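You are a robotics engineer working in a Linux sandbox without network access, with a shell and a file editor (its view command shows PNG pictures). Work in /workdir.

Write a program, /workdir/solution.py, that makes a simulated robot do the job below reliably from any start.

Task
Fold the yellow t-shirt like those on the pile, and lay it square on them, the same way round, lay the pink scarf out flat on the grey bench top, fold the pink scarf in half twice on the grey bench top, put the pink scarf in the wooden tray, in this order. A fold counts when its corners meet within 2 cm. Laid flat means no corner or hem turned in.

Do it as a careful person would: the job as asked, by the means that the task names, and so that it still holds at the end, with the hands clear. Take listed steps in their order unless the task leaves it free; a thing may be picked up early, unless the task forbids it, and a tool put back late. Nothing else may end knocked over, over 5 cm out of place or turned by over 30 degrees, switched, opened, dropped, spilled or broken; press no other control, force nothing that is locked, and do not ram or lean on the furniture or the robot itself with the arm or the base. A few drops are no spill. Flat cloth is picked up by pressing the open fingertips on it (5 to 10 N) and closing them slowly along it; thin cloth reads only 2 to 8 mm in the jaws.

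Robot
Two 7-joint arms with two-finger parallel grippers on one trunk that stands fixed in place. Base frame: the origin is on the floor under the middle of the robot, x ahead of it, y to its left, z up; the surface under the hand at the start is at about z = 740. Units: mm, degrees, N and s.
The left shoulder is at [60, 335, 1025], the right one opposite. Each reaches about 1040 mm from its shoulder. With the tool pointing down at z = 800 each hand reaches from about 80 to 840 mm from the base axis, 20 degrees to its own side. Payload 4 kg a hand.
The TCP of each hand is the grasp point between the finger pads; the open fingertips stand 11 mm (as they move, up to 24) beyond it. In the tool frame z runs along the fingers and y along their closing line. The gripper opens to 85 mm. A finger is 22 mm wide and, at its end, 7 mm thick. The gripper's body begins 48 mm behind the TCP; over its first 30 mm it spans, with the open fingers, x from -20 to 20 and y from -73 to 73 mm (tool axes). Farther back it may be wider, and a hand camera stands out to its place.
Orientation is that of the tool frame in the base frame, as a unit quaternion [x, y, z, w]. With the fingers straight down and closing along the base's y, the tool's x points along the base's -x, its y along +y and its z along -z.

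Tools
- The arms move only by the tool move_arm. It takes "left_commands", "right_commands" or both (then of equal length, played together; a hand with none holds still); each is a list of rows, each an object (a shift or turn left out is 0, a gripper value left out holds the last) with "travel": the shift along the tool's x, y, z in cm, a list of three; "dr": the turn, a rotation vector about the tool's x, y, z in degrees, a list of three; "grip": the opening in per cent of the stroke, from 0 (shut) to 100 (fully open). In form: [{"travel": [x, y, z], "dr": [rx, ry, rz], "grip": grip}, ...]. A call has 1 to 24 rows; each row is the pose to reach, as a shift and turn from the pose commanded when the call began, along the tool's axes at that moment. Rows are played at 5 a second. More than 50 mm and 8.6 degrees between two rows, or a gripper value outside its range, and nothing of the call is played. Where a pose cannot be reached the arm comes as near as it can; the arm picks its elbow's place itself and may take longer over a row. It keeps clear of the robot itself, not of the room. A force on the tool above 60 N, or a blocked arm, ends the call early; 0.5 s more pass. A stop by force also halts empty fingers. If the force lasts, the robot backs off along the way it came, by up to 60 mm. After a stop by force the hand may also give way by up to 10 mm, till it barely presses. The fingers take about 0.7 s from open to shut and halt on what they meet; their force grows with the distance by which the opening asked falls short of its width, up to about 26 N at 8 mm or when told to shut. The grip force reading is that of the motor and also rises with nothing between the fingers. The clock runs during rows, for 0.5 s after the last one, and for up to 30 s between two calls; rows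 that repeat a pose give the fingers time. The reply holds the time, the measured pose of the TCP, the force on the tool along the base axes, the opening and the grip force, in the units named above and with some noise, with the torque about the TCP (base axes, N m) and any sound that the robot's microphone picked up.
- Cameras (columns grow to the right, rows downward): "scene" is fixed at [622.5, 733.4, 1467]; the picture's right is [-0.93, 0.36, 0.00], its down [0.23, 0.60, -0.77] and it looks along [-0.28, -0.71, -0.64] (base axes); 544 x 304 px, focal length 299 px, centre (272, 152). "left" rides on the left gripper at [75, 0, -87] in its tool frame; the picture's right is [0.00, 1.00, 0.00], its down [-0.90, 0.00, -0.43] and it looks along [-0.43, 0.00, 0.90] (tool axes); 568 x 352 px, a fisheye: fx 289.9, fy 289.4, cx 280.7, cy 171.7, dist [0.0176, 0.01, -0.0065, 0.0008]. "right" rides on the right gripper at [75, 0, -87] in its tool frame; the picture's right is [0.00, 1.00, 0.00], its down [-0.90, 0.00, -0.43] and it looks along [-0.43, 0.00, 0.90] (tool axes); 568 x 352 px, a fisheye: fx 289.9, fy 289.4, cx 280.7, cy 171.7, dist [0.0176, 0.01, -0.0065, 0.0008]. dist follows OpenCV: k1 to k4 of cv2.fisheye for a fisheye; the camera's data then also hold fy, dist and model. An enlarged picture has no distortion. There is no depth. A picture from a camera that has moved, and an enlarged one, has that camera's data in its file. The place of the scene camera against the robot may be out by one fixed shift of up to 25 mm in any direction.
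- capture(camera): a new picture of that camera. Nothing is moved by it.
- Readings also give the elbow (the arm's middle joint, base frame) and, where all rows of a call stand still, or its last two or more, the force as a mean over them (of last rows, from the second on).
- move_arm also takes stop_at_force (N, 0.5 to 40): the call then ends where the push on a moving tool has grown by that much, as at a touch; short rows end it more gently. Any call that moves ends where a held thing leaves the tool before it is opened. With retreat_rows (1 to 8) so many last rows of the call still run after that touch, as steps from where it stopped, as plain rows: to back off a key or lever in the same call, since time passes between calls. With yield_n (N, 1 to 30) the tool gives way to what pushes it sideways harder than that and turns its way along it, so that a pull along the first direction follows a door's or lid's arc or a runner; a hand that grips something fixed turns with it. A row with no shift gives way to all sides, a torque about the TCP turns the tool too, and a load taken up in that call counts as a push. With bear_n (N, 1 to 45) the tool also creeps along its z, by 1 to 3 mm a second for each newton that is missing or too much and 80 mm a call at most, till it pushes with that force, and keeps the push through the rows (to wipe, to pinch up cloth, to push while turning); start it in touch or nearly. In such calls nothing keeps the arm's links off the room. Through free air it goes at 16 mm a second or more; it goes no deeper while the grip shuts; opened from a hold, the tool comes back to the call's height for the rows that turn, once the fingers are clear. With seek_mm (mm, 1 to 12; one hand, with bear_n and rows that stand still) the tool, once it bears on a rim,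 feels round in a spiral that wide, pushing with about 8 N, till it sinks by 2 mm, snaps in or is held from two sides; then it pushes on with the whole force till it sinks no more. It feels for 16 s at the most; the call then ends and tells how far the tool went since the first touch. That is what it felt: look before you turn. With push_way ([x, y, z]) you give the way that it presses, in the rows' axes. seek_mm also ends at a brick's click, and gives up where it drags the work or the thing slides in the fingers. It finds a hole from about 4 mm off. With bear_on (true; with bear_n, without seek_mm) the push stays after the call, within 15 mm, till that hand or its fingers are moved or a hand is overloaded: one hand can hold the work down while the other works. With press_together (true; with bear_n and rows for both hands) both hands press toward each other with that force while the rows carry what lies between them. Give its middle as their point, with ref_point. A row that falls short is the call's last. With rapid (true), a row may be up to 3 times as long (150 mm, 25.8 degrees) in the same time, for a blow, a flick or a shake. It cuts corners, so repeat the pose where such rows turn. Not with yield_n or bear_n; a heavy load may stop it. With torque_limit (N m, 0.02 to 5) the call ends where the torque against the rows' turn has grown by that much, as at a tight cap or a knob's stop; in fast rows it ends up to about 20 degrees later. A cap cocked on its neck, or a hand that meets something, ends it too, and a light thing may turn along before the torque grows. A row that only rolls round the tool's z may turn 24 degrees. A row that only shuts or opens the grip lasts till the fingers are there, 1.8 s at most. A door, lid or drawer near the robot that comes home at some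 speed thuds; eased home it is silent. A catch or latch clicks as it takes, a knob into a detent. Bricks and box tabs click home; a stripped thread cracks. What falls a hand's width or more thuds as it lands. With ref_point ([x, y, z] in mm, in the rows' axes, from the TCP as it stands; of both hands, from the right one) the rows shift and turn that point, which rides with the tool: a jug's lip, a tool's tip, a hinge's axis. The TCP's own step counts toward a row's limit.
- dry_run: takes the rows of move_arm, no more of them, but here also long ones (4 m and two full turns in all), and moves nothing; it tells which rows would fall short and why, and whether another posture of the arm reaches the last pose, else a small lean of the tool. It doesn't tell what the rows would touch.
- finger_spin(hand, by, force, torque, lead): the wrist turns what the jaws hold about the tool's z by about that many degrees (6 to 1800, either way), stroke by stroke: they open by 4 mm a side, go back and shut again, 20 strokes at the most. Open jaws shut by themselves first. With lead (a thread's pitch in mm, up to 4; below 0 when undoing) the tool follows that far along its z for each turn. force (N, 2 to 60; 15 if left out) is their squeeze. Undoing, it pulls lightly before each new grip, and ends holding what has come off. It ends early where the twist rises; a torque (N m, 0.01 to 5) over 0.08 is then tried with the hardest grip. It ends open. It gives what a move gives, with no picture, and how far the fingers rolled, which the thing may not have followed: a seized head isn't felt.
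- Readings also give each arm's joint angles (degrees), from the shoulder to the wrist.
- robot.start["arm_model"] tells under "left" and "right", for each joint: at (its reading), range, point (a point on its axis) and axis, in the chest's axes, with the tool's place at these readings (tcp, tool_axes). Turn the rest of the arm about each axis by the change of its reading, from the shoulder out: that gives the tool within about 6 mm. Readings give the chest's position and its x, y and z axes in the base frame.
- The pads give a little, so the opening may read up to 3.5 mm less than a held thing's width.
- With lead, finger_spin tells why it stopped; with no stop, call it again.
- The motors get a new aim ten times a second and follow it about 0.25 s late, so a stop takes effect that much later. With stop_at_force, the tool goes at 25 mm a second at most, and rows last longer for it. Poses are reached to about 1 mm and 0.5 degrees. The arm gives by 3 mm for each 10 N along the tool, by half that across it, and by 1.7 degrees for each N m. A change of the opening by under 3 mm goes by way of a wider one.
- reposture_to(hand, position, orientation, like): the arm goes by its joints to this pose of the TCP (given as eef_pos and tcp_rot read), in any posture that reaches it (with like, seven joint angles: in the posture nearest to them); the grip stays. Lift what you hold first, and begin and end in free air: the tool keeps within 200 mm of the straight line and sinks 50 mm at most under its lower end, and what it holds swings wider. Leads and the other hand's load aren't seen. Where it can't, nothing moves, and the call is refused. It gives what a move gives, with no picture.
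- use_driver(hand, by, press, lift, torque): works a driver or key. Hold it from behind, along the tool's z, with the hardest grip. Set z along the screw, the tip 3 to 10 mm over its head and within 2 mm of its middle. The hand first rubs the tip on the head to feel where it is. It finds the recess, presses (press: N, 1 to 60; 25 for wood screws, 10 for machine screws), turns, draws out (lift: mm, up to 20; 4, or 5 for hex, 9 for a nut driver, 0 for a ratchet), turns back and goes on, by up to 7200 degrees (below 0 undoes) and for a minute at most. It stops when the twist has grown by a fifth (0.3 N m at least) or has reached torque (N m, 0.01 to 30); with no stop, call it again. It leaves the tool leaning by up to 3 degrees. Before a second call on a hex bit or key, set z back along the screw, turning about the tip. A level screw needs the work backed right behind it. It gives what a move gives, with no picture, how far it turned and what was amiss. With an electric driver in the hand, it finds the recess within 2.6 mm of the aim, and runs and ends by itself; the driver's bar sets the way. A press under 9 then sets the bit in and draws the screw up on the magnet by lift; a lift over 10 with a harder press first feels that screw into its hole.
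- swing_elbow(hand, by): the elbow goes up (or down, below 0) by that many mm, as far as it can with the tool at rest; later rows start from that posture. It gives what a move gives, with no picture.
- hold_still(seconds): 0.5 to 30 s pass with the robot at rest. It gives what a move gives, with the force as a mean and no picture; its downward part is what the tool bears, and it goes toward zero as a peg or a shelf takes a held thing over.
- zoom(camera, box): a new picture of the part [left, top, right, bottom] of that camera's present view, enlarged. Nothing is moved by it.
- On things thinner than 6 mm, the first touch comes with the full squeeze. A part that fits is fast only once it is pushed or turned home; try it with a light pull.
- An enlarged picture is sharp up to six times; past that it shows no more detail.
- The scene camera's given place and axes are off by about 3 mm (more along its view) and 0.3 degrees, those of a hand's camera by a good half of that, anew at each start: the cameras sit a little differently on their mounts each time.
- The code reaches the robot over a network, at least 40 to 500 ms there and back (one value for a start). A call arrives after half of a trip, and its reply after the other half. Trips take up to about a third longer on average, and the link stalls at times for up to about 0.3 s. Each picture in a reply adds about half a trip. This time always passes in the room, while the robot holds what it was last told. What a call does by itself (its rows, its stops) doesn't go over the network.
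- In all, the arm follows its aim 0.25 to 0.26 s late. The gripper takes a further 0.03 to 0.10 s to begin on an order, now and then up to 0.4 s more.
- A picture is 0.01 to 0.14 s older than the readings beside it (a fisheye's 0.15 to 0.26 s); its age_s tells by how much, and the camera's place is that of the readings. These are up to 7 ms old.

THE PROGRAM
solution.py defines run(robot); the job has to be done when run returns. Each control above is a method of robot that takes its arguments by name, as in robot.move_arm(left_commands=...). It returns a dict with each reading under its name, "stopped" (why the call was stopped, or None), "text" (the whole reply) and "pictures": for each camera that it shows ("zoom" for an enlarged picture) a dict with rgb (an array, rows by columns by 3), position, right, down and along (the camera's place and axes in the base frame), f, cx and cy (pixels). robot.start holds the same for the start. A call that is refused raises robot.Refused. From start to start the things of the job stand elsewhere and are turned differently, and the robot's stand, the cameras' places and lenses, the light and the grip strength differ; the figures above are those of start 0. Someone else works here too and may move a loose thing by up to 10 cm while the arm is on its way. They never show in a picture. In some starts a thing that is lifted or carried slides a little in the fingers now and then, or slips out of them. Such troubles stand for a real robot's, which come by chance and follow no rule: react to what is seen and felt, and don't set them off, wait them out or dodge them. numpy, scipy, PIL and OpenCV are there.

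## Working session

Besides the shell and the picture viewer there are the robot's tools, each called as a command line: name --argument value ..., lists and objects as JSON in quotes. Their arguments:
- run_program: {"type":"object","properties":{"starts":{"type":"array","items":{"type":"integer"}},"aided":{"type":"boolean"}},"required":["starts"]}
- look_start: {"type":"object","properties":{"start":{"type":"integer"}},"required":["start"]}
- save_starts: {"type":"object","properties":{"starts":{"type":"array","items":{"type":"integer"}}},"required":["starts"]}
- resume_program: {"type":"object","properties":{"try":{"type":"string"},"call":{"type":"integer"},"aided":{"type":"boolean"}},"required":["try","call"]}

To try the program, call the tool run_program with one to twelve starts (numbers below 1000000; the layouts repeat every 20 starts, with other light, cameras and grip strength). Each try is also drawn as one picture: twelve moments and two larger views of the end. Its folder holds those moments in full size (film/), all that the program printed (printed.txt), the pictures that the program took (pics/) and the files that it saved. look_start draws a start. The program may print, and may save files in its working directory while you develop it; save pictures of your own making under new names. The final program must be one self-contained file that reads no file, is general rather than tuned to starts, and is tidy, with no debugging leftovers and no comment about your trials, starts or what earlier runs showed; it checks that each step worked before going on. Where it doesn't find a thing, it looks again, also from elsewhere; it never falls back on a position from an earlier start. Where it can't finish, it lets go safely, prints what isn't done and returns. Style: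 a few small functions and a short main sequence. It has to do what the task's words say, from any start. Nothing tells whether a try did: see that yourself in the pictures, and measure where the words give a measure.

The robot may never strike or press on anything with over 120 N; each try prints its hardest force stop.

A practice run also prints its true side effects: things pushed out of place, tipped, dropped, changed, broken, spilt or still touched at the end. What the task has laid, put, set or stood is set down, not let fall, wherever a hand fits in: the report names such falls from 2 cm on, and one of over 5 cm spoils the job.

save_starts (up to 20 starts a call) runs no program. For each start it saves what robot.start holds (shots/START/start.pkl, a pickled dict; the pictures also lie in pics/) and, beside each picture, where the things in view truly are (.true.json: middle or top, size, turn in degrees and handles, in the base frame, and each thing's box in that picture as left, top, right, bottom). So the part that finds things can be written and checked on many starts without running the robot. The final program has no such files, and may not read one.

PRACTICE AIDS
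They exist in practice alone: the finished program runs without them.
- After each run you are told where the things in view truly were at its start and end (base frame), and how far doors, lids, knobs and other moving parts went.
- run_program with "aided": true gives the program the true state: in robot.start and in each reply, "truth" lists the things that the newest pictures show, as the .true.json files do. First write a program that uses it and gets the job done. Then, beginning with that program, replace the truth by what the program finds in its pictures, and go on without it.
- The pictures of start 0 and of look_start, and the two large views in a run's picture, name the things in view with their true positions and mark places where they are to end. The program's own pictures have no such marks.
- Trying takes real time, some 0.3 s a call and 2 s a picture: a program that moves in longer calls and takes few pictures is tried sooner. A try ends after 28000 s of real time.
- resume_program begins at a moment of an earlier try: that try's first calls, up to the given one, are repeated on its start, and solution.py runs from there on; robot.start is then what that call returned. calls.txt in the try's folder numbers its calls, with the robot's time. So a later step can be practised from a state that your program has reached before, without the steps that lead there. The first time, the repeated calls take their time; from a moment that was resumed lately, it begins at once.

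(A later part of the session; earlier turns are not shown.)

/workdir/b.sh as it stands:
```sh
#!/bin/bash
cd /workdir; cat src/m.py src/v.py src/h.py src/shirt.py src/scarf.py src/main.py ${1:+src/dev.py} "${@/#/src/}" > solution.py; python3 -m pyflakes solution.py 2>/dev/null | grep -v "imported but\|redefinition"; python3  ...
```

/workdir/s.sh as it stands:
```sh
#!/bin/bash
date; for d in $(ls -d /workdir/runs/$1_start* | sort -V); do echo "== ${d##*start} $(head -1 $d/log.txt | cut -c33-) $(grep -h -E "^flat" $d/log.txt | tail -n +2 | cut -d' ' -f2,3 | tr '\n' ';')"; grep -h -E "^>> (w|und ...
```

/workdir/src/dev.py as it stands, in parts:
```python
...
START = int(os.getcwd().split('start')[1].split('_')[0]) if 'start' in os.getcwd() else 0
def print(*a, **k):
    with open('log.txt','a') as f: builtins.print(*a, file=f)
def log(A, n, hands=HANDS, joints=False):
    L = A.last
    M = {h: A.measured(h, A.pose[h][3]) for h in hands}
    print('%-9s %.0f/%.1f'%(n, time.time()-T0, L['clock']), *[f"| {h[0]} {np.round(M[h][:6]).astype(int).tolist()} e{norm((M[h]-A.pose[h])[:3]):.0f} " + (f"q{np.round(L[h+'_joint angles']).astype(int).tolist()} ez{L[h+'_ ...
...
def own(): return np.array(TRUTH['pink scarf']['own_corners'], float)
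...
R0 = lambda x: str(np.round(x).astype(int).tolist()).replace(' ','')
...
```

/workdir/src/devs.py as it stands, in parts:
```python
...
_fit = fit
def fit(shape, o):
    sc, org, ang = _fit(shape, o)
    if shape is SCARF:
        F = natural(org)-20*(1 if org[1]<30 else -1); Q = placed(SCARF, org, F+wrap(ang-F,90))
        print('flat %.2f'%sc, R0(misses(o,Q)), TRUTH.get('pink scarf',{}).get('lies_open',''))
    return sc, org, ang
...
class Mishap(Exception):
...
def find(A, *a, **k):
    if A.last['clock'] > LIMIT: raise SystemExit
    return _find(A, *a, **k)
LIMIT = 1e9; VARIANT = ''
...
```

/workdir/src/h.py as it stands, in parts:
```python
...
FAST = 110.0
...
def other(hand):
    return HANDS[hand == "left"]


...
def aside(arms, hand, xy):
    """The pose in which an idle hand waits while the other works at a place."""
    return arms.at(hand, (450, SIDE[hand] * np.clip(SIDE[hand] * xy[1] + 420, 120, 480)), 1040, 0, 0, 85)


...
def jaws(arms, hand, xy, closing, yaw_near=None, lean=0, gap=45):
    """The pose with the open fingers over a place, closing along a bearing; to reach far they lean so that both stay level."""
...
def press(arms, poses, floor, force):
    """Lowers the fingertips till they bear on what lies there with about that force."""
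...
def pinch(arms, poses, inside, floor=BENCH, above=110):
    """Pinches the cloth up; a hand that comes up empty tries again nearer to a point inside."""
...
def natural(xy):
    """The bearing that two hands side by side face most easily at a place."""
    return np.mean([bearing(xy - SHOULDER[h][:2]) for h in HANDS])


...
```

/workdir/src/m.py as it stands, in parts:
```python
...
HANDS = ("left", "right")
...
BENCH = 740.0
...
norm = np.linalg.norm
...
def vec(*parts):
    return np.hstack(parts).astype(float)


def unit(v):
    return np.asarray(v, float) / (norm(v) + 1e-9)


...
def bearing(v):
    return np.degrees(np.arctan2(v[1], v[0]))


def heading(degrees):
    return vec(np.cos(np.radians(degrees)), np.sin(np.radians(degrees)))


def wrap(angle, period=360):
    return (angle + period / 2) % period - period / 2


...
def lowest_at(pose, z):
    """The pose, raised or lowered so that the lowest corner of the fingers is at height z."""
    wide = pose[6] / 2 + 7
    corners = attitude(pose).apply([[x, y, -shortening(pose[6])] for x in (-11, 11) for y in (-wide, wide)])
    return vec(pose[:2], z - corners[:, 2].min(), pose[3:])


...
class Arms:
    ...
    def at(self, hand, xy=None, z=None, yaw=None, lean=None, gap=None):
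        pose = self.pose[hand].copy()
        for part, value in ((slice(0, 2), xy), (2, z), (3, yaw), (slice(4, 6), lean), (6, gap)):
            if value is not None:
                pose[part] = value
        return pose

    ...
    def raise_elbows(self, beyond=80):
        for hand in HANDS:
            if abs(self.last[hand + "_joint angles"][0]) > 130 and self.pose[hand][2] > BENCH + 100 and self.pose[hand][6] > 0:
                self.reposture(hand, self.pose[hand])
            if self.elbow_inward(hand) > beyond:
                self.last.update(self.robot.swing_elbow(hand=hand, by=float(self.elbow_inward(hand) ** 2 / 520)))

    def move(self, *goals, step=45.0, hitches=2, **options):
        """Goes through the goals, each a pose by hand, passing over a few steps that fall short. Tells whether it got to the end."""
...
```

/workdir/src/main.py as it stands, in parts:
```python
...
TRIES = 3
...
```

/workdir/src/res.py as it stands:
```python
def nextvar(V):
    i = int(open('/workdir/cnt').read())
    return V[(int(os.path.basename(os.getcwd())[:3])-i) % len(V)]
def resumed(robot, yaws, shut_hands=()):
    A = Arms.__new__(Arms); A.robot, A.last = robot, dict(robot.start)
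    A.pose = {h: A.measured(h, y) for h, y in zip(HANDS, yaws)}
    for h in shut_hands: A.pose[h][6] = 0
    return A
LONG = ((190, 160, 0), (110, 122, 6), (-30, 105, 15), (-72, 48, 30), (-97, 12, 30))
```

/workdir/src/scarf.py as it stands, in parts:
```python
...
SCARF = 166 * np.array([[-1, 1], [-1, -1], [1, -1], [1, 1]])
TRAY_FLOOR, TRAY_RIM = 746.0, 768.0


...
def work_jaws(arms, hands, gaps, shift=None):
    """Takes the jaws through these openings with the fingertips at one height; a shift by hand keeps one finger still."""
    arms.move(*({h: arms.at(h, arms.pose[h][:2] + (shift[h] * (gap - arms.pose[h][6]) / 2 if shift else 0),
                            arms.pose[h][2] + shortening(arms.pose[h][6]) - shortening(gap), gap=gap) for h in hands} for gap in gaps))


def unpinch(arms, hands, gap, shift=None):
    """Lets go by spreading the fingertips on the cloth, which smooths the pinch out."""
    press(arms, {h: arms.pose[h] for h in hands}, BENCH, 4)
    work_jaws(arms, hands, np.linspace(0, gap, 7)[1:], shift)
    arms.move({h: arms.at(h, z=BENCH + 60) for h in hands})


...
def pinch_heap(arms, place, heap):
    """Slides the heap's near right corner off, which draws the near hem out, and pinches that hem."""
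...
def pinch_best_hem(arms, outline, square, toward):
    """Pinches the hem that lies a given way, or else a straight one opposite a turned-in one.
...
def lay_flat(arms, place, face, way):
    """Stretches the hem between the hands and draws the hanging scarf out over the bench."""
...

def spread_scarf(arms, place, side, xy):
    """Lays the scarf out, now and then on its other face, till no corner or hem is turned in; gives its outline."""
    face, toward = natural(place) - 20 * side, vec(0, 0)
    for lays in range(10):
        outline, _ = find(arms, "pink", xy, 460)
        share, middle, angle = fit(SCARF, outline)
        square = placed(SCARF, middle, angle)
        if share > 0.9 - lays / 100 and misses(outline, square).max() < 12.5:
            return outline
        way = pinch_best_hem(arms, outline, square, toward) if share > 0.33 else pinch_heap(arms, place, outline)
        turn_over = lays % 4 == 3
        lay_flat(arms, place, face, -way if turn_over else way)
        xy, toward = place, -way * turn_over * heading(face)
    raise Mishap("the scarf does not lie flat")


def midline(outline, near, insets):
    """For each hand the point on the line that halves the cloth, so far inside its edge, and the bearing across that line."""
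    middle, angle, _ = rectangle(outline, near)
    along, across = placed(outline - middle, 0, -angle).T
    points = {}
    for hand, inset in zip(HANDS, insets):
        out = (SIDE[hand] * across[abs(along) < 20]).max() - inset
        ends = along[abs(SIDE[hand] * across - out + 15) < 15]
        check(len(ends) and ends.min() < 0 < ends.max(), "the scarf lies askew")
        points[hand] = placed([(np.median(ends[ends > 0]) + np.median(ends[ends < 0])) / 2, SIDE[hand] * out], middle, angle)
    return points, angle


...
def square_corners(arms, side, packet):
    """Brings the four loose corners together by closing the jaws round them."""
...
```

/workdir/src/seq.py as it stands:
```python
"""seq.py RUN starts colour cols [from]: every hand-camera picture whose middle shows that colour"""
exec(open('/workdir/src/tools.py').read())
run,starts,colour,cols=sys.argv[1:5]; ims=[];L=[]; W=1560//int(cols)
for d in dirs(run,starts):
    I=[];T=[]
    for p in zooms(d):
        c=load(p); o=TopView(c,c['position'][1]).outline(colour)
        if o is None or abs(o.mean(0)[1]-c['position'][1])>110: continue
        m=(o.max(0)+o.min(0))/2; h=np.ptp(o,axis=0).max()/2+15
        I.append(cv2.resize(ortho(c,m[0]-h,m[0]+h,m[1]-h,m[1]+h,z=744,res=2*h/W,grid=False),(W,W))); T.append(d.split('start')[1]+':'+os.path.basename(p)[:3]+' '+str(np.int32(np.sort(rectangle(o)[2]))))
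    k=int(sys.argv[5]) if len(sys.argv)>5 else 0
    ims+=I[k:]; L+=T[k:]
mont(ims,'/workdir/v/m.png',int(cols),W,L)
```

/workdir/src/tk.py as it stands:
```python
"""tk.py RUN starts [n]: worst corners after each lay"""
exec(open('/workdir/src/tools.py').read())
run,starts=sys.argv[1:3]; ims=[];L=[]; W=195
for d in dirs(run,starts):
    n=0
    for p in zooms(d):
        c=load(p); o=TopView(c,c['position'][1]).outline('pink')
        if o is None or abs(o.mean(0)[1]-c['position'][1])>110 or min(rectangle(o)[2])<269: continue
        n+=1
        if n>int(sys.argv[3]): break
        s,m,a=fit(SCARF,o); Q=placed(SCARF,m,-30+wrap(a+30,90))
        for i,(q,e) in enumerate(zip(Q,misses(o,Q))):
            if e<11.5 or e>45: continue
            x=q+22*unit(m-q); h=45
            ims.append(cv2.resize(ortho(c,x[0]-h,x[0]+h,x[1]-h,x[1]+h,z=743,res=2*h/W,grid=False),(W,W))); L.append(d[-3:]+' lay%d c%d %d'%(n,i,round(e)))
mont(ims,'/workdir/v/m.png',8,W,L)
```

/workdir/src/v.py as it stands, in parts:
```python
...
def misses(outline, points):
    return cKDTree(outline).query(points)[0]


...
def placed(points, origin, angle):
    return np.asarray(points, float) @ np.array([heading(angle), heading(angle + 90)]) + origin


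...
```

View /workdir/v/m.png

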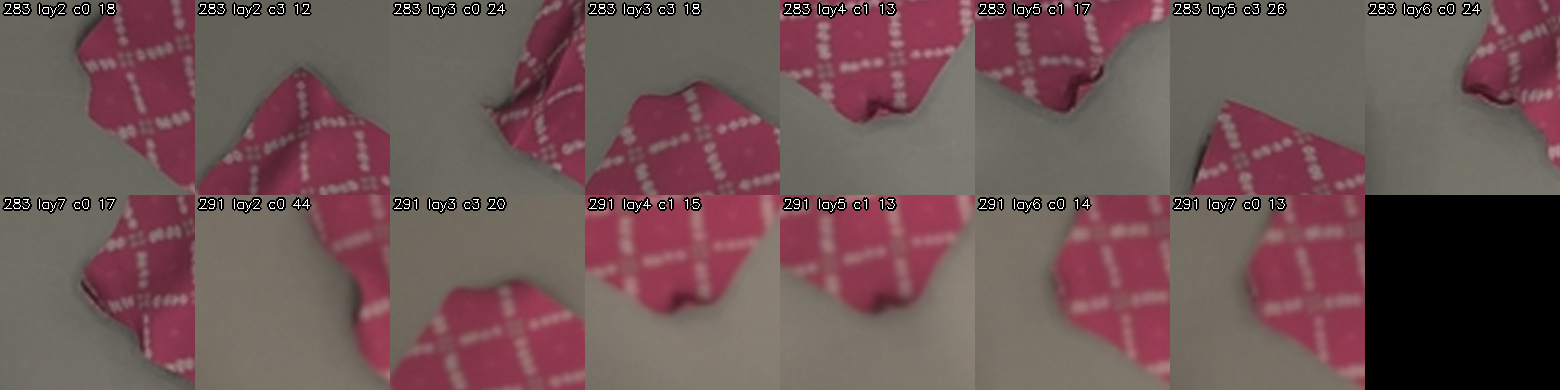

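View /workdir/v/a.png

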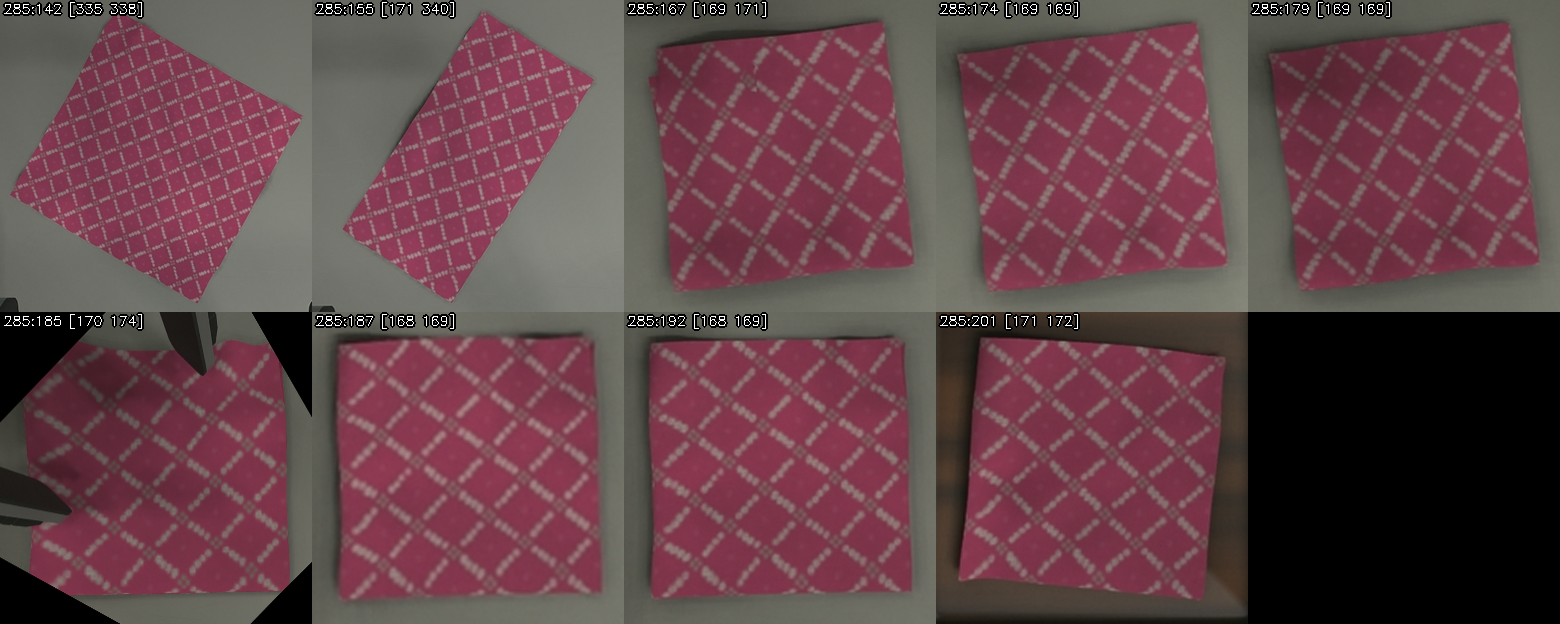

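```bash
cd /workdir && cat > src/e42.py <<'E'
def state(A, xy, n):
    o,_ = find(A,'pink',xy,460); s,m,a = _fit(SCARF,o); Q = placed(SCARF,m,-30+wrap(a+30,90)); e = misses(o,Q)
    t = own(); t = np.array([t[np.argmin(norm(t[:,:2]-q,axis=1))] for q in Q])
    print('>>', n, '%.2f'%s, R0(e), 'true in', R0(norm(t[:,:2]-Q,axis=1)), 'z', R0(t[:,2]-740)); return o, Q, e
def stroke(A, tip, middle, depth, force, wait=0):
    out = bearing(tip - middle); hand = HANDS[int(tip[1] < 0)]
    pose = jaws(A, hand, tip - depth*heading(out), out, gap=0)
    A.move({other(hand): aside(A, other(hand), tip)}, {hand: lowest_at(pose, BENCH+60)}, step=FAST); A.raise_elbows()
    press(A, {hand: pose}, BENCH, force); log(A, 'press', [hand])
    work_jaws(A, [hand], np.linspace(0, depth+4, 9)[1:], {hand: heading(out)}); log(A, 'spread', [hand])
    A.move({hand: A.at(hand, z=BENCH+60)})
def _run(robot):
    A = resumed(robot, (0,0)); place = vec(552,-162); face = natural(place)-20
    o,Q,e = state(A, place, 'begin')
    way = pinch_best_hem(A, o, Q, vec(0,0)); lay_flat(A, place, face, -way)
    o,Q,e = state(A, place, 'flipped')
    way = pinch_best_hem(A, o, Q, -way*heading(face)); lay_flat(A, place, face, way)
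    o,Q,e = state(A, place, 'laid')
    for f in (5, 14):
        i = np.argmax(e); stroke(A, Q[i], Q.mean(0), min(2*e[i]+18, 78), f)
        o,Q,e = state(A, place, 'stroke %d'%f)
E
./b.sh devs.py res.py e42.py; sed -n 74,76p runs/031_start96/calls.txt
```

```text
74 166.9 s move_arm
75 167.1 s zoom
76 169.6 s move_arm
```

resume_program --try "031_start96" --call 75 --aided true

```text
start 96: the program ran to its end; ended at 251 s after 43 calls; force stops 0; side effects: none; picture: runs/067_start96/film.png
truly, at the start (base frame, mm): yellow t-shirt middle [621.0, -476.0, 774.0], its own corners (two of the hem, then the upper outer ends) [[559.0, -474.0, 742.0], [615.0, -475.0, 741.0], [656.0, -572.0, 741.0], [567.0, -394.0, 741.0]], the middle of its top edge [706.0, -492.0, 745.0], 20% lying open; pink scarf middle [643.0, 384.0, 757.0], its own corners [[676.0, 350.0, 741.0], [706.0, 463.0, 741.0], [545.0, 471.0, 741.0], [535.0, 269.0, 741.0]], 37% lying open; grey bench top top [598.0, -60.0, 740.0], turned 90.0 degrees; wooden tray top [361.0, 345.0, 746.0], turned -87.0 degrees; wooden tray middle [361.0, 345.0, 754.0], turned -87.0 degrees
truly, at the end (base frame, mm): yellow t-shirt middle [621.0, -476.0, 774.0], its own corners (two of the hem, then the upper outer ends) [[559.0, -474.0, 742.0], [615.0, -475.0, 741.0], [656.0, -572.0, 741.0], [566.0, -395.0, 741.0]], the middle of its top edge [706.0, -492.0, 745.0], 20% lying open; pink scarf middle [625.0, -136.0, 741.0], its own corners [[543.0, 88.0, 741.0], [836.0, -60.0, 757.0], [707.0, -360.0, 741.0], [405.0, -216.0, 741.0]], 100% lying open; grey bench top top [598.0, -60.0, 740.0], turned 90.0 degrees; wooden tray top [361.0, 345.0, 746.0], turned -87.0 degrees; wooden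 tray middle [361.0, 345.0, 754.0], turned -87.0 degrees
```

```bash
cd /workdir; grep -h ">>\|^press\|^spread\|!\|pic" runs/067*/log.txt | cut -c1-150; python3 src/tk.py 067 96 12
```

```text
   pic 2 zoom right
>> begin 0.91 [24,11,3,2] true in [38,8,3,5] z [1,4,5,1]
   pic 16 zoom right
>> flipped 0.62 [1,5,70,70] true in [54,67,67,82] z [3,2,1,21]
   pic 30 zoom right
>> laid 0.92 [3,4,5,17] true in [2,5,7,24] z [1,1,1,17]
press     461/230.6 | r [793, -71, 742, -71, 11, 3] e3 F[0, -1, 2] w0.0 el11 q-87
spread    467/233.0 | r [819, -61, 737, -70, 15, 5] e1 F[0, -1, 3] w58.8 el10 q-87
   pic 36 zoom right
>> stroke 5 0.96 [3,4,5,5] true in [1,4,7,11] z [1,1,1,17]
press     482/244.4 | r [690, -325, 741, 19, 0, 0] e9 F[-2, -1, 13] w0.0 el-10 q18
spread    488/247.2 | r [696, -340, 739, 19, 1, 0] e7 F[0, 0, 9] w34.8 el-6 q19
   pic 43 zoom right
>> stroke 14 0.97 [3,4,1,5] true in [0,4,8,11] z [1,1,1,17]
```

View /workdir/v/m.png

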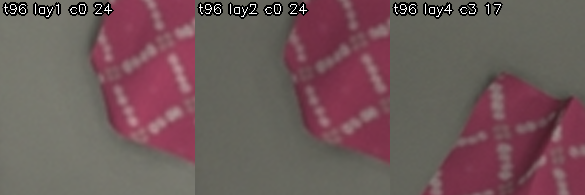

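```bash
cd /workdir && python3 - <<'E'
s=open('src/scarf.py').read()
a=s.index('def spread_scarf'); b=s.index('def midline')
s=s[:a]+'''def stroke_out(arms, tip, out, length):
    """One finger pins the cloth while the other strokes it out to the tip of a corner."""
    hand = HANDS[int(tip[1] < 0)]
    pose = jaws(arms, hand, tip - length * heading(out), out, gap=0)
    arms.move({h: arms.at(h, z=max(arms.pose[h][2], BENCH + 130)) for h in HANDS}, {other(hand): aside(arms, other(hand), tip)},
              {hand: lowest_at(pose, BENCH + 60)}, step=FAST)
    arms.raise_elbows()
    press(arms, {hand: pose}, BENCH, 6)
    work_jaws(arms, [hand], np.linspace(0, length + 4, 9)[1:], {hand: heading(out)})


def smoothed(arms, xy):
    """Strokes out corners that fall a little short; gives the outline, the share of a square that it follows, and that square."""
    for strokes_left in (2, 1, 0):
        outline, _ = find(arms, "pink", xy, 460)
        share, middle, angle = fit(SCARF, outline)
        square = placed(SCARF, middle, angle)
        short = misses(outline, square)
        if not (strokes_left and share > 0.8 and FLAT <= short.max() < DOG_EAR):
            return outline, share, square
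        for i in np.flatnonzero(short >= FLAT):
            stroke_out(arms, square[i], bearing(square[i] - middle), 2 * short[i] + 22)


def spread_scarf(arms, place, side, xy):
    """Lays the scarf out till no corner or hem is turned in, on its other face if a corner stays under it; gives its outline."""
    face, toward, turn_over = natural(place) - 20 * side, vec(0, 0), False
    for lays in range(8):
        outline, share, square = smoothed(arms, xy)
        short = misses(outline, square).max()
        if share > 0.9 - lays / 100 and short < FLAT:
            return outline
        way = pinch_best_hem(arms, outline, square, toward) if share > 0.33 else pinch_heap(arms, place, outline)
        turn_over = not turn_over and (FLAT <= short < DOG_EAR or lays == 3)
        lay_flat(arms, place, face, -way if turn_over else way)
        xy, toward = place, -way * turn_over * heading(face)
    raise Mishap("the scarf does not lie flat")


'''+s[b:]
s=s.replace('TRAY_FLOOR, TRAY_RIM = 746.0, 768.0\n','FLAT, DOG_EAR = 12.5, 27.0  # how far a corner may fall short of the square: to lie flat, to be stroked out\nTRAY_FLOOR, TRAY_RIM = 746.0, 768.0\n')
open('src/scarf.py','w').write(s)
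E
cat > src/e43.py <<'E'
K = START % 12
def shirt_to_pile(*a): pass
VARIANT = dict(corner=(0,1,0,3)[K%4], depth=(31,34,37)[K%3]); TRIES = 1; LIMIT = 400
def neaten(arms, side, packet): return square_corners(arms, side, packet)
def scarf_to_tray(*a): pass
_so = stroke_out
def stroke_out(A, tip, out, length):
    _so(A, tip, out, length); log(A, 'stroke')
_ss = spread_scarf
def spread_scarf(A, place, s, xy):
    o = _ss(A, place, s, xy); _, m, a = _fit(SCARF, o); Q = placed(SCARF, m, -30+wrap(a+30,90))
    tip = Q[VARIANT['corner']]; u = unit(tip-m); h = HANDS[int(tip[1]<0)]; p = tip - VARIANT['depth']*u
    A.move({other(h): aside(A, other(h), tip)}, step=FAST)
    pinch(A, {h: jaws(A, h, p, bearing(u), gap=30)}, m)
    A.move({h: A.at(h, p-25*u, BENCH+32)}, {h: A.at(h, p+14*u, BENCH+8)}, step=12)
    unpinch(A, [h], 24); print('flat HOOK []')
    return _ss(A, place, s, place)
E
./b.sh devs.py e43.py
```

```text
(no output)
```

run_program --starts '[320,321,322,323,324,325,326,327,328,329]' --aided true

```text
start 320: the program ran to its end; ended at 209 s after 90 calls; force stops 0; side effects: none; picture: runs/068_start320/film.png
truly, at the start (base frame, mm): yellow t-shirt middle [621.0, -576.0, 774.0], its own corners (two of the hem, then the upper outer ends) [[559.0, -574.0, 742.0], [615.0, -575.0, 741.0], [656.0, -672.0, 741.0], [567.0, -494.0, 741.0]], the middle of its top edge [706.0, -592.0, 745.0], 20% lying open; pink scarf middle [643.0, 284.0, 757.0], its own corners [[676.0, 250.0, 741.0], [706.0, 363.0, 741.0], [545.0, 371.0, 741.0], [535.0, 169.0, 741.0]], 37% lying open; grey bench top top [598.0, -160.0, 740.0], turned 90.0 degrees; wooden tray top [363.0, 240.0, 746.0], turned -90.0 degrees; wooden tray middle [363.0, 240.0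, 754.0], turned -90.0 degrees
truly, at the end (base frame, mm): yellow t-shirt middle [621.0, -576.0, 774.0], its own corners (two of the hem, then the upper outer ends) [[559.0, -574.0, 742.0], [615.0, -575.0, 741.0], [656.0, -672.0, 741.0], [567.0, -494.0, 741.0]], the middle of its top edge [706.0, -592.0, 745.0], 20% lying open; pink scarf middle [540.0, -109.0, 743.0], its own corners [[620.0, -27.0, 741.0], [617.0, -27.0, 743.0], [614.0, -28.0, 741.0], [617.0, -31.0, 741.0]], 25% lying open; grey bench top top [598.0, -160.0, 740.0], turned 90.0 degrees; wooden tray top [363.0, 240.0, 746.0], turned -90.0 degrees; folded teal t-shirt middle [359.0, -612.0, 771.0], turned -81.0 degrees; folded green t-shirt middle [370.0, -600.0, 750.0], turned -83.0 degrees

start 321: the program ran to its end; ended at 243 s after 103 calls; force stops 0; side effects: none; picture: runs/068_start321/film.png
truly, at the start (base frame, mm): yellow t-shirt middle [622.0, -576.0, 774.0], its own corners (two of the hem, then the upper outer ends) [[559.0, -574.0, 742.0], [615.0, -574.0, 741.0], [656.0, -672.0, 741.0], [568.0, -494.0, 741.0]], the middle of its top edge [706.0, -592.0, 745.0], 20% lying open; pink scarf middle [643.0, 284.0, 757.0], its own corners [[676.0, 250.0, 741.0], [706.0, 364.0, 741.0], [545.0, 371.0, 741.0], [535.0, 169.0, 741.0]], 37% lying open; grey bench top top [598.0, -160.0, 740.0], turned 90.0 degrees; wooden tray top [363.0, 240.0, 746.0], turned -90.0 degrees; wooden tray middle [363.0, 240.0, 754.0], turned -90.0 degrees; folded teal t-shirt middle [363.0, -580.0, 771.0], turned -93.0 degrees; folded green t-shirt middle [373.0, -580.0, 750.0], turned -95.0 degrees
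truly, at the end (base frame, mm): yellow t-shirt middle [622.0, -576.0, 774.0], its own corners (two of the hem, then the upper outer ends) [[559.0, -574.0, 742.0], [615.0, -574.0, 741.0], [656.0, -672.0, 741.0], [568.0, -494.0, 741.0]], the middle of its top edge [706.0, -592.0, 745.0], 20% lying open; pink scarf middle [540.0, -109.0, 744.0], its own corners [[613.0, -29.0, 741.0], [613.0, -28.0, 742.0], [613.0, -24.0, 742.0], [611.0, -25.0, 744.0]], 26% lying open; grey bench top top [598.0, -160.0, 740.0], turned 90.0 degrees; wooden tray top [363.0, 240.0, 746.0], turned -90.0 degrees; folded teal t-shirt middle [363.0, -580.0, 771.0], turned -93.0 degrees; folded green t-shirt middle [373.0, -580.0, 750.0], turned -95.0 degrees

start 322: the program ran to its end; ended at 218 s after 91 calls; force stops 0; side effects: none; picture: runs/068_start322/film.png
truly, at the start (base frame, mm): yellow t-shirt middle [615.0, -684.0, 774.0], its own corners (two of the hem, then the upper outer ends) [[677.0, -685.0, 742.0], [622.0, -685.0, 741.0], [580.0, -587.0, 741.0], [669.0, -765.0, 741.0]], the middle of its top edge [530.0, -668.0, 745.0], 20% lying open; pink scarf middle [643.0, 184.0, 757.0], its own corners [[676.0, 150.0, 741.0], [706.0, 264.0, 741.0], [545.0, 271.0, 741.0], [535.0, 69.0, 741.0]], 37% lying open; grey bench top top [598.0, -260.0, 740.0], turned 90.0 degrees; wooden tray top [364.0, 122.0, 746.0], turned -90.0 degrees; wooden tray middle [364.0, 122.0, 754.0], turned -90.0 degrees
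truly, at the end (base frame, mm): yellow t-shirt middle [615.0, -684.0, 774.0], its own corners (two of the hem, then the upper outer ends) [[677.0, -685.0, 742.0], [622.0, -685.0, 741.0], [580.0, -587.0, 741.0], [669.0, -765.0, 741.0]], the middle of its top edge [530.0, -668.0, 745.0], 20% lying open; pink scarf middle [538.0, -224.0, 743.0], its own corners [[609.0, -139.0, 743.0], [612.0, -139.0, 744.0], [613.0, -140.0, 746.0], [605.0, -139.0, 741.0]], 26% lying open; grey bench top top [598.0, -260.0, 740.0], turned 90.0 degrees; wooden tray top [364.0, 122.0, 746.0], turned -90.0 degrees; folded teal t-shirt middle [362.0, -697.0, 771.0], turned -87.0 degrees; folded green t-shirt middle [373.0, -692.0, 750.0], turned -90.0 degrees

start 323: the program ran to its end; ended at 136 s after 59 calls; force stops 0; side effects: none; picture: runs/068_start323/film.png
truly, at the start (base frame, mm): yellow t-shirt middle [622.0, -576.0, 774.0], its own corners (two of the hem, then the upper outer ends) [[559.0, -574.0, 742.0], [615.0, -574.0, 741.0], [656.0, -672.0, 741.0], [568.0, -494.0, 741.0]], the middle of its top edge [706.0, -592.0, 745.0], 20% lying open; pink scarf middle [643.0, 284.0, 757.0], its own corners [[676.0, 250.0, 741.0], [706.0, 364.0, 741.0], [545.0, 371.0, 741.0], [535.0, 169.0, 741.0]], 37% lying open; grey bench top top [598.0, -160.0, 740.0], turned 90.0 degrees; wooden tray top [363.0, 240.0, 746.0], turned -90.0 degrees; wooden tray middle [363.0, 240.0, 754.0], turned -90.0 degrees; folded teal t-shirt middle [367.0, -615.0, 771.0], turned -92.0 degrees
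truly, at the end (base frame, mm): yellow t-shirt middle [622.0, -576.0, 774.0], its own corners (two of the hem, then the upper outer ends) [[559.0, -574.0, 742.0], [615.0, -574.0, 741.0], [656.0, -672.0, 741.0], [568.0, -494.0, 741.0]], the middle of its top edge [706.0, -592.0, 745.0], 20% lying open; pink scarf middle [604.0, -150.0, 741.0], its own corners [[378.0, -206.0, 749.0], [659.0, -378.0, 741.0], [832.0, -98.0, 741.0], [549.0, 79.0, 741.0]], 99% lying open; grey bench top top [598.0, -160.0, 740.0], turned 90.0 degrees; wooden tray top [363.0, 240.0, 746.0], turned -90.0 degrees; folded teal t-shirt middle [367.0, -615.0, 771.0], turned -92.0 degrees; folded green t-shirt middle [377.0, -614.0, 750.0], turned -94.0 degrees; wooden tray middle [363.0, 240.0, 754.0], turned -90.0 degrees

start 324: the program ran to its end; ended at 218 s after 86 calls; force stops 0; side effects: none; picture: runs/068_start324/film.png
truly, at the start (base frame, mm): yellow t-shirt middle [622.0, -576.0, 774.0], its own corners (two of the hem, then the upper outer ends) [[559.0, -574.0, 742.0], [615.0, -574.0, 741.0], [656.0, -672.0, 741.0], [568.0, -494.0, 741.0]], the middle of its top edge [706.0, -592.0, 745.0], 20% lying open; pink scarf middle [643.0, 284.0, 757.0], its own corners [[676.0, 250.0, 741.0], [706.0, 364.0, 741.0], [545.0, 371.0, 741.0], [535.0, 169.0, 741.0]], 37% lying open; grey bench top top [598.0, -160.0, 740.0], turned 90.0 degrees; wooden tray top [363.0, 240.0, 746.0], turned -90.0 degrees; wooden tray middle [363.0, 240.0, 754.0], turned -90.0 degrees
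truly, at the end (base frame, mm): yellow t-shirt middle [622.0, -576.0, 774.0], its own corners (two of the hem, then the upper outer ends) [[559.0, -574.0, 742.0], [615.0, -574.0, 741.0], [656.0, -672.0, 741.0], [568.0, -494.0, 741.0]], the middle of its top edge [706.0, -592.0, 745.0], 20% lying open; pink scarf middle [538.0, -109.0, 743.0], its own corners [[609.0, -25.0, 743.0], [611.0, -23.0, 745.0], [613.0, -25.0, 747.0], [599.0, -24.0, 741.0]], 26% lying open; grey bench top top [598.0, -160.0, 740.0], turned 90.0 degrees; wooden tray top [363.0, 240.0, 746.0], turned -90.0 degrees; folded teal t-shirt middle [358.0, -587.0, 771.0], turned -97.0 degrees; folded green t-shirt middle [368.0, -591.0, 750.0], turned -100.0 degrees

start 325: the program ran to its end; ended at 208 s after 85 calls; force stops 0; side effects: none; picture: runs/068_start325/film.png
truly, at the start (base frame, mm): yellow t-shirt middle [622.0, -576.0, 774.0], its own corners (two of the hem, then the upper outer ends) [[559.0, -574.0, 742.0], [615.0, -574.0, 741.0], [656.0, -672.0, 741.0], [568.0, -494.0, 741.0]], the middle of its top edge [706.0, -592.0, 745.0], 20% lying open; pink scarf middle [643.0, 284.0, 757.0], its own corners [[676.0, 250.0, 741.0], [706.0, 364.0, 741.0], [545.0, 371.0, 741.0], [535.0, 169.0, 741.0]], 37% lying open; grey bench top top [598.0, -160.0, 740.0], turned 90.0 degrees; wooden tray top [363.0, 240.0, 746.0], turned -90.0 degrees; wooden tray middle [363.0, 240.0, 754.0], turned -90.0 degrees; folded teal t-shirt middle [369.0, -613.0, 771.0], turned -105.0 degrees
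truly, at the end (base frame, mm): yellow t-shirt middle [622.0, -576.0, 774.0], its own corners (two of the hem, then the upper outer ends) [[559.0, -574.0, 742.0], [615.0, -574.0, 741.0], [656.0, -672.0, 741.0], [568.0, -494.0, 741.0]], the middle of its top edge [706.0, -592.0, 745.0], 20% lying open; pink scarf middle [540.0, -108.0, 743.0], its own corners [[612.0, -26.0, 742.0], [615.0, -25.0, 743.0], [616.0, -26.0, 746.0], [610.0, -27.0, 741.0]], 26% lying open; grey bench top top [598.0, -160.0, 740.0], turned 90.0 degrees; wooden tray top [363.0, 240.0, 746.0], turned -90.0 degrees; folded teal t-shirt middle [369.0, -613.0, 771.0], turned -105.0 degrees; folded green t-shirt middle [379.0, -612.0, 750.0], turned -108.0 degrees

start 326: the program ran to its end; ended at 238 s after 102 calls; force stops 0; side effects: none; picture: runs/068_start326/film.png
truly, at the start (base frame, mm): yellow t-shirt middle [622.0, -576.0, 774.0], its own corners (two of the hem, then the upper outer ends) [[559.0, -574.0, 742.0], [615.0, -574.0, 741.0], [656.0, -672.0, 741.0], [568.0, -494.0, 741.0]], the middle of its top edge [706.0, -592.0, 745.0], 20% lying open; pink scarf middle [643.0, 284.0, 757.0], its own corners [[676.0, 250.0, 741.0], [706.0, 364.0, 741.0], [545.0, 371.0, 741.0], [535.0, 169.0, 741.0]], 37% lying open; grey bench top top [598.0, -160.0, 740.0], turned 90.0 degrees; wooden tray top [363.0, 240.0, 746.0], turned -90.0 degrees; wooden tray middle [363.0, 240.0, 754.0], turned -90.0 degrees
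truly, at the end (base frame, mm): yellow t-shirt middle [622.0, -576.0, 774.0], its own corners (two of the hem, then the upper outer ends) [[559.0, -574.0, 742.0], [615.0, -574.0, 741.0], [656.0, -672.0, 741.0], [568.0, -494.0, 741.0]], the middle of its top edge [706.0, -592.0, 745.0], 20% lying open; pink scarf middle [537.0, -120.0, 743.0], its own corners [[617.0, -48.0, 742.0], [618.0, -31.0, 741.0], [617.0, -35.0, 748.0], [604.0, -47.0, 741.0]], 27% lying open; grey bench top top [598.0, -160.0, 740.0], turned 90.0 degrees; wooden tray top [363.0, 240.0, 746.0], turned -90.0 degrees; folded teal t-shirt middle [365.0, -583.0, 771.0], turned -79.0 degrees; folded green t-shirt middle [376.0, -571.0, 750.0], turned -81.0 degrees

start 327: the program ran to its end; ended at 147 s after 60 calls; force stops 0; side effects: none; picture: runs/068_start327/film.png
truly, at the start (base frame, mm): yellow t-shirt middle [622.0, -576.0, 774.0], its own corners (two of the hem, then the upper outer ends) [[559.0, -574.0, 742.0], [615.0, -574.0, 741.0], [656.0, -672.0, 741.0], [568.0, -494.0, 741.0]], the middle of its top edge [706.0, -592.0, 745.0], 20% lying open; pink scarf middle [643.0, 284.0, 757.0], its own corners [[676.0, 250.0, 741.0], [706.0, 364.0, 741.0], [545.0, 371.0, 741.0], [535.0, 169.0, 741.0]], 37% lying open; grey bench top top [598.0, -160.0, 740.0], turned 90.0 degrees; wooden tray top [363.0, 240.0, 746.0], turned -90.0 degrees; wooden tray middle [363.0, 240.0, 754.0], turned -90.0 degrees; folded teal t-shirt middle [374.0, -578.0, 771.0], turned -79.0 degrees; folded green t-shirt middle [385.0, -566.0, 750.0], turned -82.0 degrees
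truly, at the end (base frame, mm): yellow t-shirt middle [622.0, -576.0, 774.0], its own corners (two of the hem, then the upper outer ends) [[559.0, -574.0, 742.0], [615.0, -574.0, 741.0], [656.0, -672.0, 741.0], [568.0, -494.0, 741.0]], the middle of its top edge [706.0, -592.0, 745.0], 20% lying open; pink scarf middle [598.0, -154.0, 741.0], its own corners [[369.0, -203.0, 749.0], [647.0, -384.0, 741.0], [826.0, -111.0, 743.0], [549.0, 75.0, 743.0]], 100% lying open; grey bench top top [598.0, -160.0, 740.0], turned 90.0 degrees; wooden tray top [363.0, 240.0, 746.0], turned -90.0 degrees; folded teal t-shirt middle [374.0, -578.0, 771.0], turned -79.0 degrees; folded green t-shirt middle [385.0, -566.0, 750.0], turned -82.0 degrees; wooden tray middle [363.0, 240.0, 754.0], turned -90.0 degrees

start 328: the program ran to its end; ended at 307 s after 151 calls; force stops 0; side effects: none; picture: runs/068_start328/film.png
truly, at the start (base frame, mm): yellow t-shirt middle [615.0, -284.0, 774.0], its own corners (two of the hem, then the upper outer ends) [[677.0, -286.0, 742.0], [621.0, -285.0, 741.0], [580.0, -188.0, 741.0], [669.0, -366.0, 741.0]], the middle of its top edge [530.0, -268.0, 745.0], 20% lying open; pink scarf middle [643.0, 584.0, 757.0], its own corners [[676.0, 550.0, 741.0], [706.0, 663.0, 741.0], [545.0, 671.0, 741.0], [535.0, 469.0, 741.0]], 37% lying open; grey bench top top [598.0, 140.0, 740.0], turned 90.0 degrees; wooden tray top [361.0, 516.0, 746.0], turned -89.0 degrees; wooden tray middle [361.0, 516.0, 754.0], turned -89.0 degrees; folded teal t-shirt middle [367.0, -264.0, 771.0], turned -101.0 degrees; folded green t-shirt middle [377.0, -267.0, 750.0], turned -103.0 degrees
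truly, at the end (base frame, mm): yellow t-shirt middle [615.0, -284.0, 774.0], its own corners (two of the hem, then the upper outer ends) [[677.0, -286.0, 742.0], [621.0, -285.0, 741.0], [580.0, -188.0, 741.0], [669.0, -366.0, 741.0]], the middle of its top edge [530.0, -268.0, 745.0], 20% lying open; pink scarf middle [537.0, 44.0, 743.0], its own corners [[609.0, -36.0, 741.0], [594.0, -24.0, 743.0], [608.0, -40.0, 742.0], [598.0, -42.0, 741.0]], 26% lying open; grey bench top top [598.0, 140.0, 740.0], turned 90.0 degrees; wooden tray top [361.0, 516.0, 746.0], turned -89.0 degrees; folded teal t-shirt middle [367.0, -264.0, 771.0], turned -101.0 degrees; folded green t-shirt middle [377.0, -267.0, 750.0], turned -103.0 degrees

start 329: the program ran to its end; ended at 159 s after 69 calls; force stops 0; side effects: none; picture: runs/068_start329/film.png
truly, at the start (base frame, mm): yellow t-shirt middle [621.0, -576.0, 774.0], its own corners (two of the hem, then the upper outer ends) [[559.0, -574.0, 742.0], [615.0, -575.0, 741.0], [656.0, -672.0, 741.0], [567.0, -494.0, 741.0]], the middle of its top edge [706.0, -592.0, 745.0], 20% lying open; pink scarf middle [643.0, 284.0, 757.0], its own corners [[676.0, 250.0, 741.0], [706.0, 363.0, 741.0], [545.0, 371.0, 741.0], [535.0, 169.0, 741.0]], 37% lying open; grey bench top top [598.0, -160.0, 740.0], turned 90.0 degrees; wooden tray top [363.0, 240.0, 746.0], turned -90.0 degrees; wooden tray middle [363.0, 240.0, 754.0], turned -90.0 degrees
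truly, at the end (base frame, mm): yellow t-shirt middle [621.0, -576.0, 774.0], its own corners (two of the hem, then the upper outer ends) [[559.0, -574.0, 742.0], [615.0, -575.0, 741.0], [656.0, -672.0, 741.0], [567.0, -494.0, 741.0]], the middle of its top edge [706.0, -592.0, 745.0], 20% lying open; pink scarf middle [539.0, -105.0, 743.0], its own corners [[614.0, -20.0, 741.0], [611.0, -19.0, 742.0], [606.0, -21.0, 741.0], [612.0, -23.0, 741.0]], 26% lying open; grey bench top top [598.0, -160.0, 740.0], turned 90.0 degrees; wooden tray top [363.0, 240.0, 746.0], turned -90.0 degrees; folded teal t-shirt middle [379.0, -558.0, 771.0], turned -92.0 degrees; folded green t-shirt middle [389.0, -557.0, 750.0], turned -95.0 degrees
```

```bash
cd /workdir && ./b.sh; ./s.sh 068 "arch|again"
```

```text
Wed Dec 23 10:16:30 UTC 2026
== 320  {'corner': 0, 'depth': 37} 0.93 [12,4,6,5];HOOK [];0.81 [19,9,4,9];0.85 [7,11,4,7];0.96 [3,3,1,3];
r2.8 l3.5 r2.8 
>> fold1 [170,338] [[0,170],[-1,167],[0,-170],[1,-168]] z [2,1,1,1] max 339
>> fold2 [178,171] [[-4,1],[1,-4],[3,2],[1,0]] z [1,1,2,3] max 7
>> square [175,171] [[-3,0],[0,-3],[3,1],[0,1]] z [1,1,1,3] max 6
== 321  {'corner': 1, 'depth': 31} 0.69 [9,10,52,7];0.81 [35,4,4,3];0.95 [3,6,6,7];HOOK [];0.96 [3,9,4,5];
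r5.3 l3.7 r5.3 
>> fold1 [171,339] [[-5,168],[-5,165],[3,-169],[7,-165]] z [8,1,1,2] max 337
>> fold2 [173,172] [[-2,-3],[1,-2],[2,2],[-1,2]] z [1,2,2,5] max 6
>> square [173,172] [[0,-2],[0,-2],[1,2],[-2,2]] z [1,2,2,4] max 5
== 322  {'corner': 0, 'depth': 34} 0.82 [7,6,53,6];0.97 [6,3,2,3];HOOK [];0.95 [14,3,1,3];0.97 [2,3,1,4];
r3.4 l3.5 r3.4 
>> fold1 [171,340] [[2,166],[-1,167],[-1,-166],[0,-166]] z [1,1,1,4] max 333
>> fold2 [175,172] [[-9,2],[-1,0],[5,-2],[5,-1]] z [1,3,4,7] max 14
>> square [173,172] [[-5,0],[-1,0],[2,0],[3,-1]] z [1,3,4,6] max 8
== 323  {'corner': 3, 'depth': 37} 0.68 [8,11,56,4];0.96 [5,2,1,5];

MISHAP the cloth cannot be pinched up
== 324  {'corner': 0, 'depth': 31} 0.72 [9,9,54,9];0.93 [8,4,3,8];HOOK [];0.94 [11,3,3,10];
r3.0 l3.4 r3.0 
>> fold1 [170,337] [[2,164],[0,168],[2,-165],[-4,-167]] z [3,1,1,2] max 335
>> fold2 [173,170] [[-12,3],[2,-1],[6,0],[5,-3]] z [1,3,5,5] max 18
>> square [171,170] [[-9,0],[1,-1],[3,1],[5,-1]] z [1,3,5,7] max 14
== 325  {'corner': 1, 'depth': 34} 0.82 [6,3,52,5];0.97 [3,3,1,3];HOOK [];0.97 [4,3,4,5];
r4.2 l3.7 r4.2 
>> fold1 [171,342] [[1,164],[-2,168],[2,-166],[-1,-166]] z [1,1,1,3] max 334
>> fold2 [173,170] [[-8,2],[1,0],[4,1],[3,-3]] z [1,2,3,6] max 12
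>> square [171,171] [[-3,-1],[-1,0],[2,1],[3,0]] z [1,2,3,6] max 6
== 326  {'corner': 0, 'depth': 37} 0.72 [5,11,37,5];0.95 [4,6,3,7];HOOK [];0.94 [11,2,2,8];
r2.9 l3.2 r1.7 undo r3.1 l3.7 r3.1 
>> fold1 [171,339] [[0,162],[-1,169],[2,-166],[-2,-165]] z [2,1,1,7] max 334
>> fold2 [171,181] [[-9,-7],[4,-9],[3,11],[2,6]] z [1,1,1,6] max 21
>> square [170,179] [[-10,-7],[3,-8],[4,9],[3,5]] z [1,2,1,8] max 21
== 327  {'corner': 3, 'depth': 31} 0.73 [9,7,52,6];0.95 [6,4,4,6];

MISHAP the cloth cannot be pinched up
== 328  {'corner': 0, 'depth': 34} 0.93 [7,10,6,5];HOOK [];0.89 [7,6,3,40];0.91 [36,6,2,1];0.88 [38,5,7,1];0.88 [38,4,16,1];0.60 [52,67,4,13];0.87 [6,11,9,15];0.93 [7,9,7,11];
l4.1 l3.6 r3.6 
>> fold1 [168,337] [[4,-157],[1,-167],[-8,154],[3,171]] z [13,1,1,1] max 338
>> fold2 [172,171] [[-6,-7],[6,-1],[-6,11],[7,-3]] z [1,1,3,1] max 19
>> square [170,170] [[-4,-6],[7,0],[-8,12],[6,-4]] z [1,1,3,2] max 21
== 329  {'corner': 1, 'depth': 37} 0.95 [7,5,3,6];HOOK [];0.95 [5,9,1,4];
r4.0 l3.4 r4.0 
>> fold1 [170,342] [[0,168],[1,167],[-3,-170],[2,-165]] z [6,1,1,1] max 337
>> fold2 [178,173] [[-8,2],[2,-4],[5,0],[1,2]] z [1,1,1,3] max 13
>> square [178,172] [[-5,0],[1,-2],[3,1],[0,2]] z [1,1,1,2] max 8
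```

```bash
cd /workdir; python3 src/seq.py 066 291,302 yellow 9
```

```text
(no output)
```

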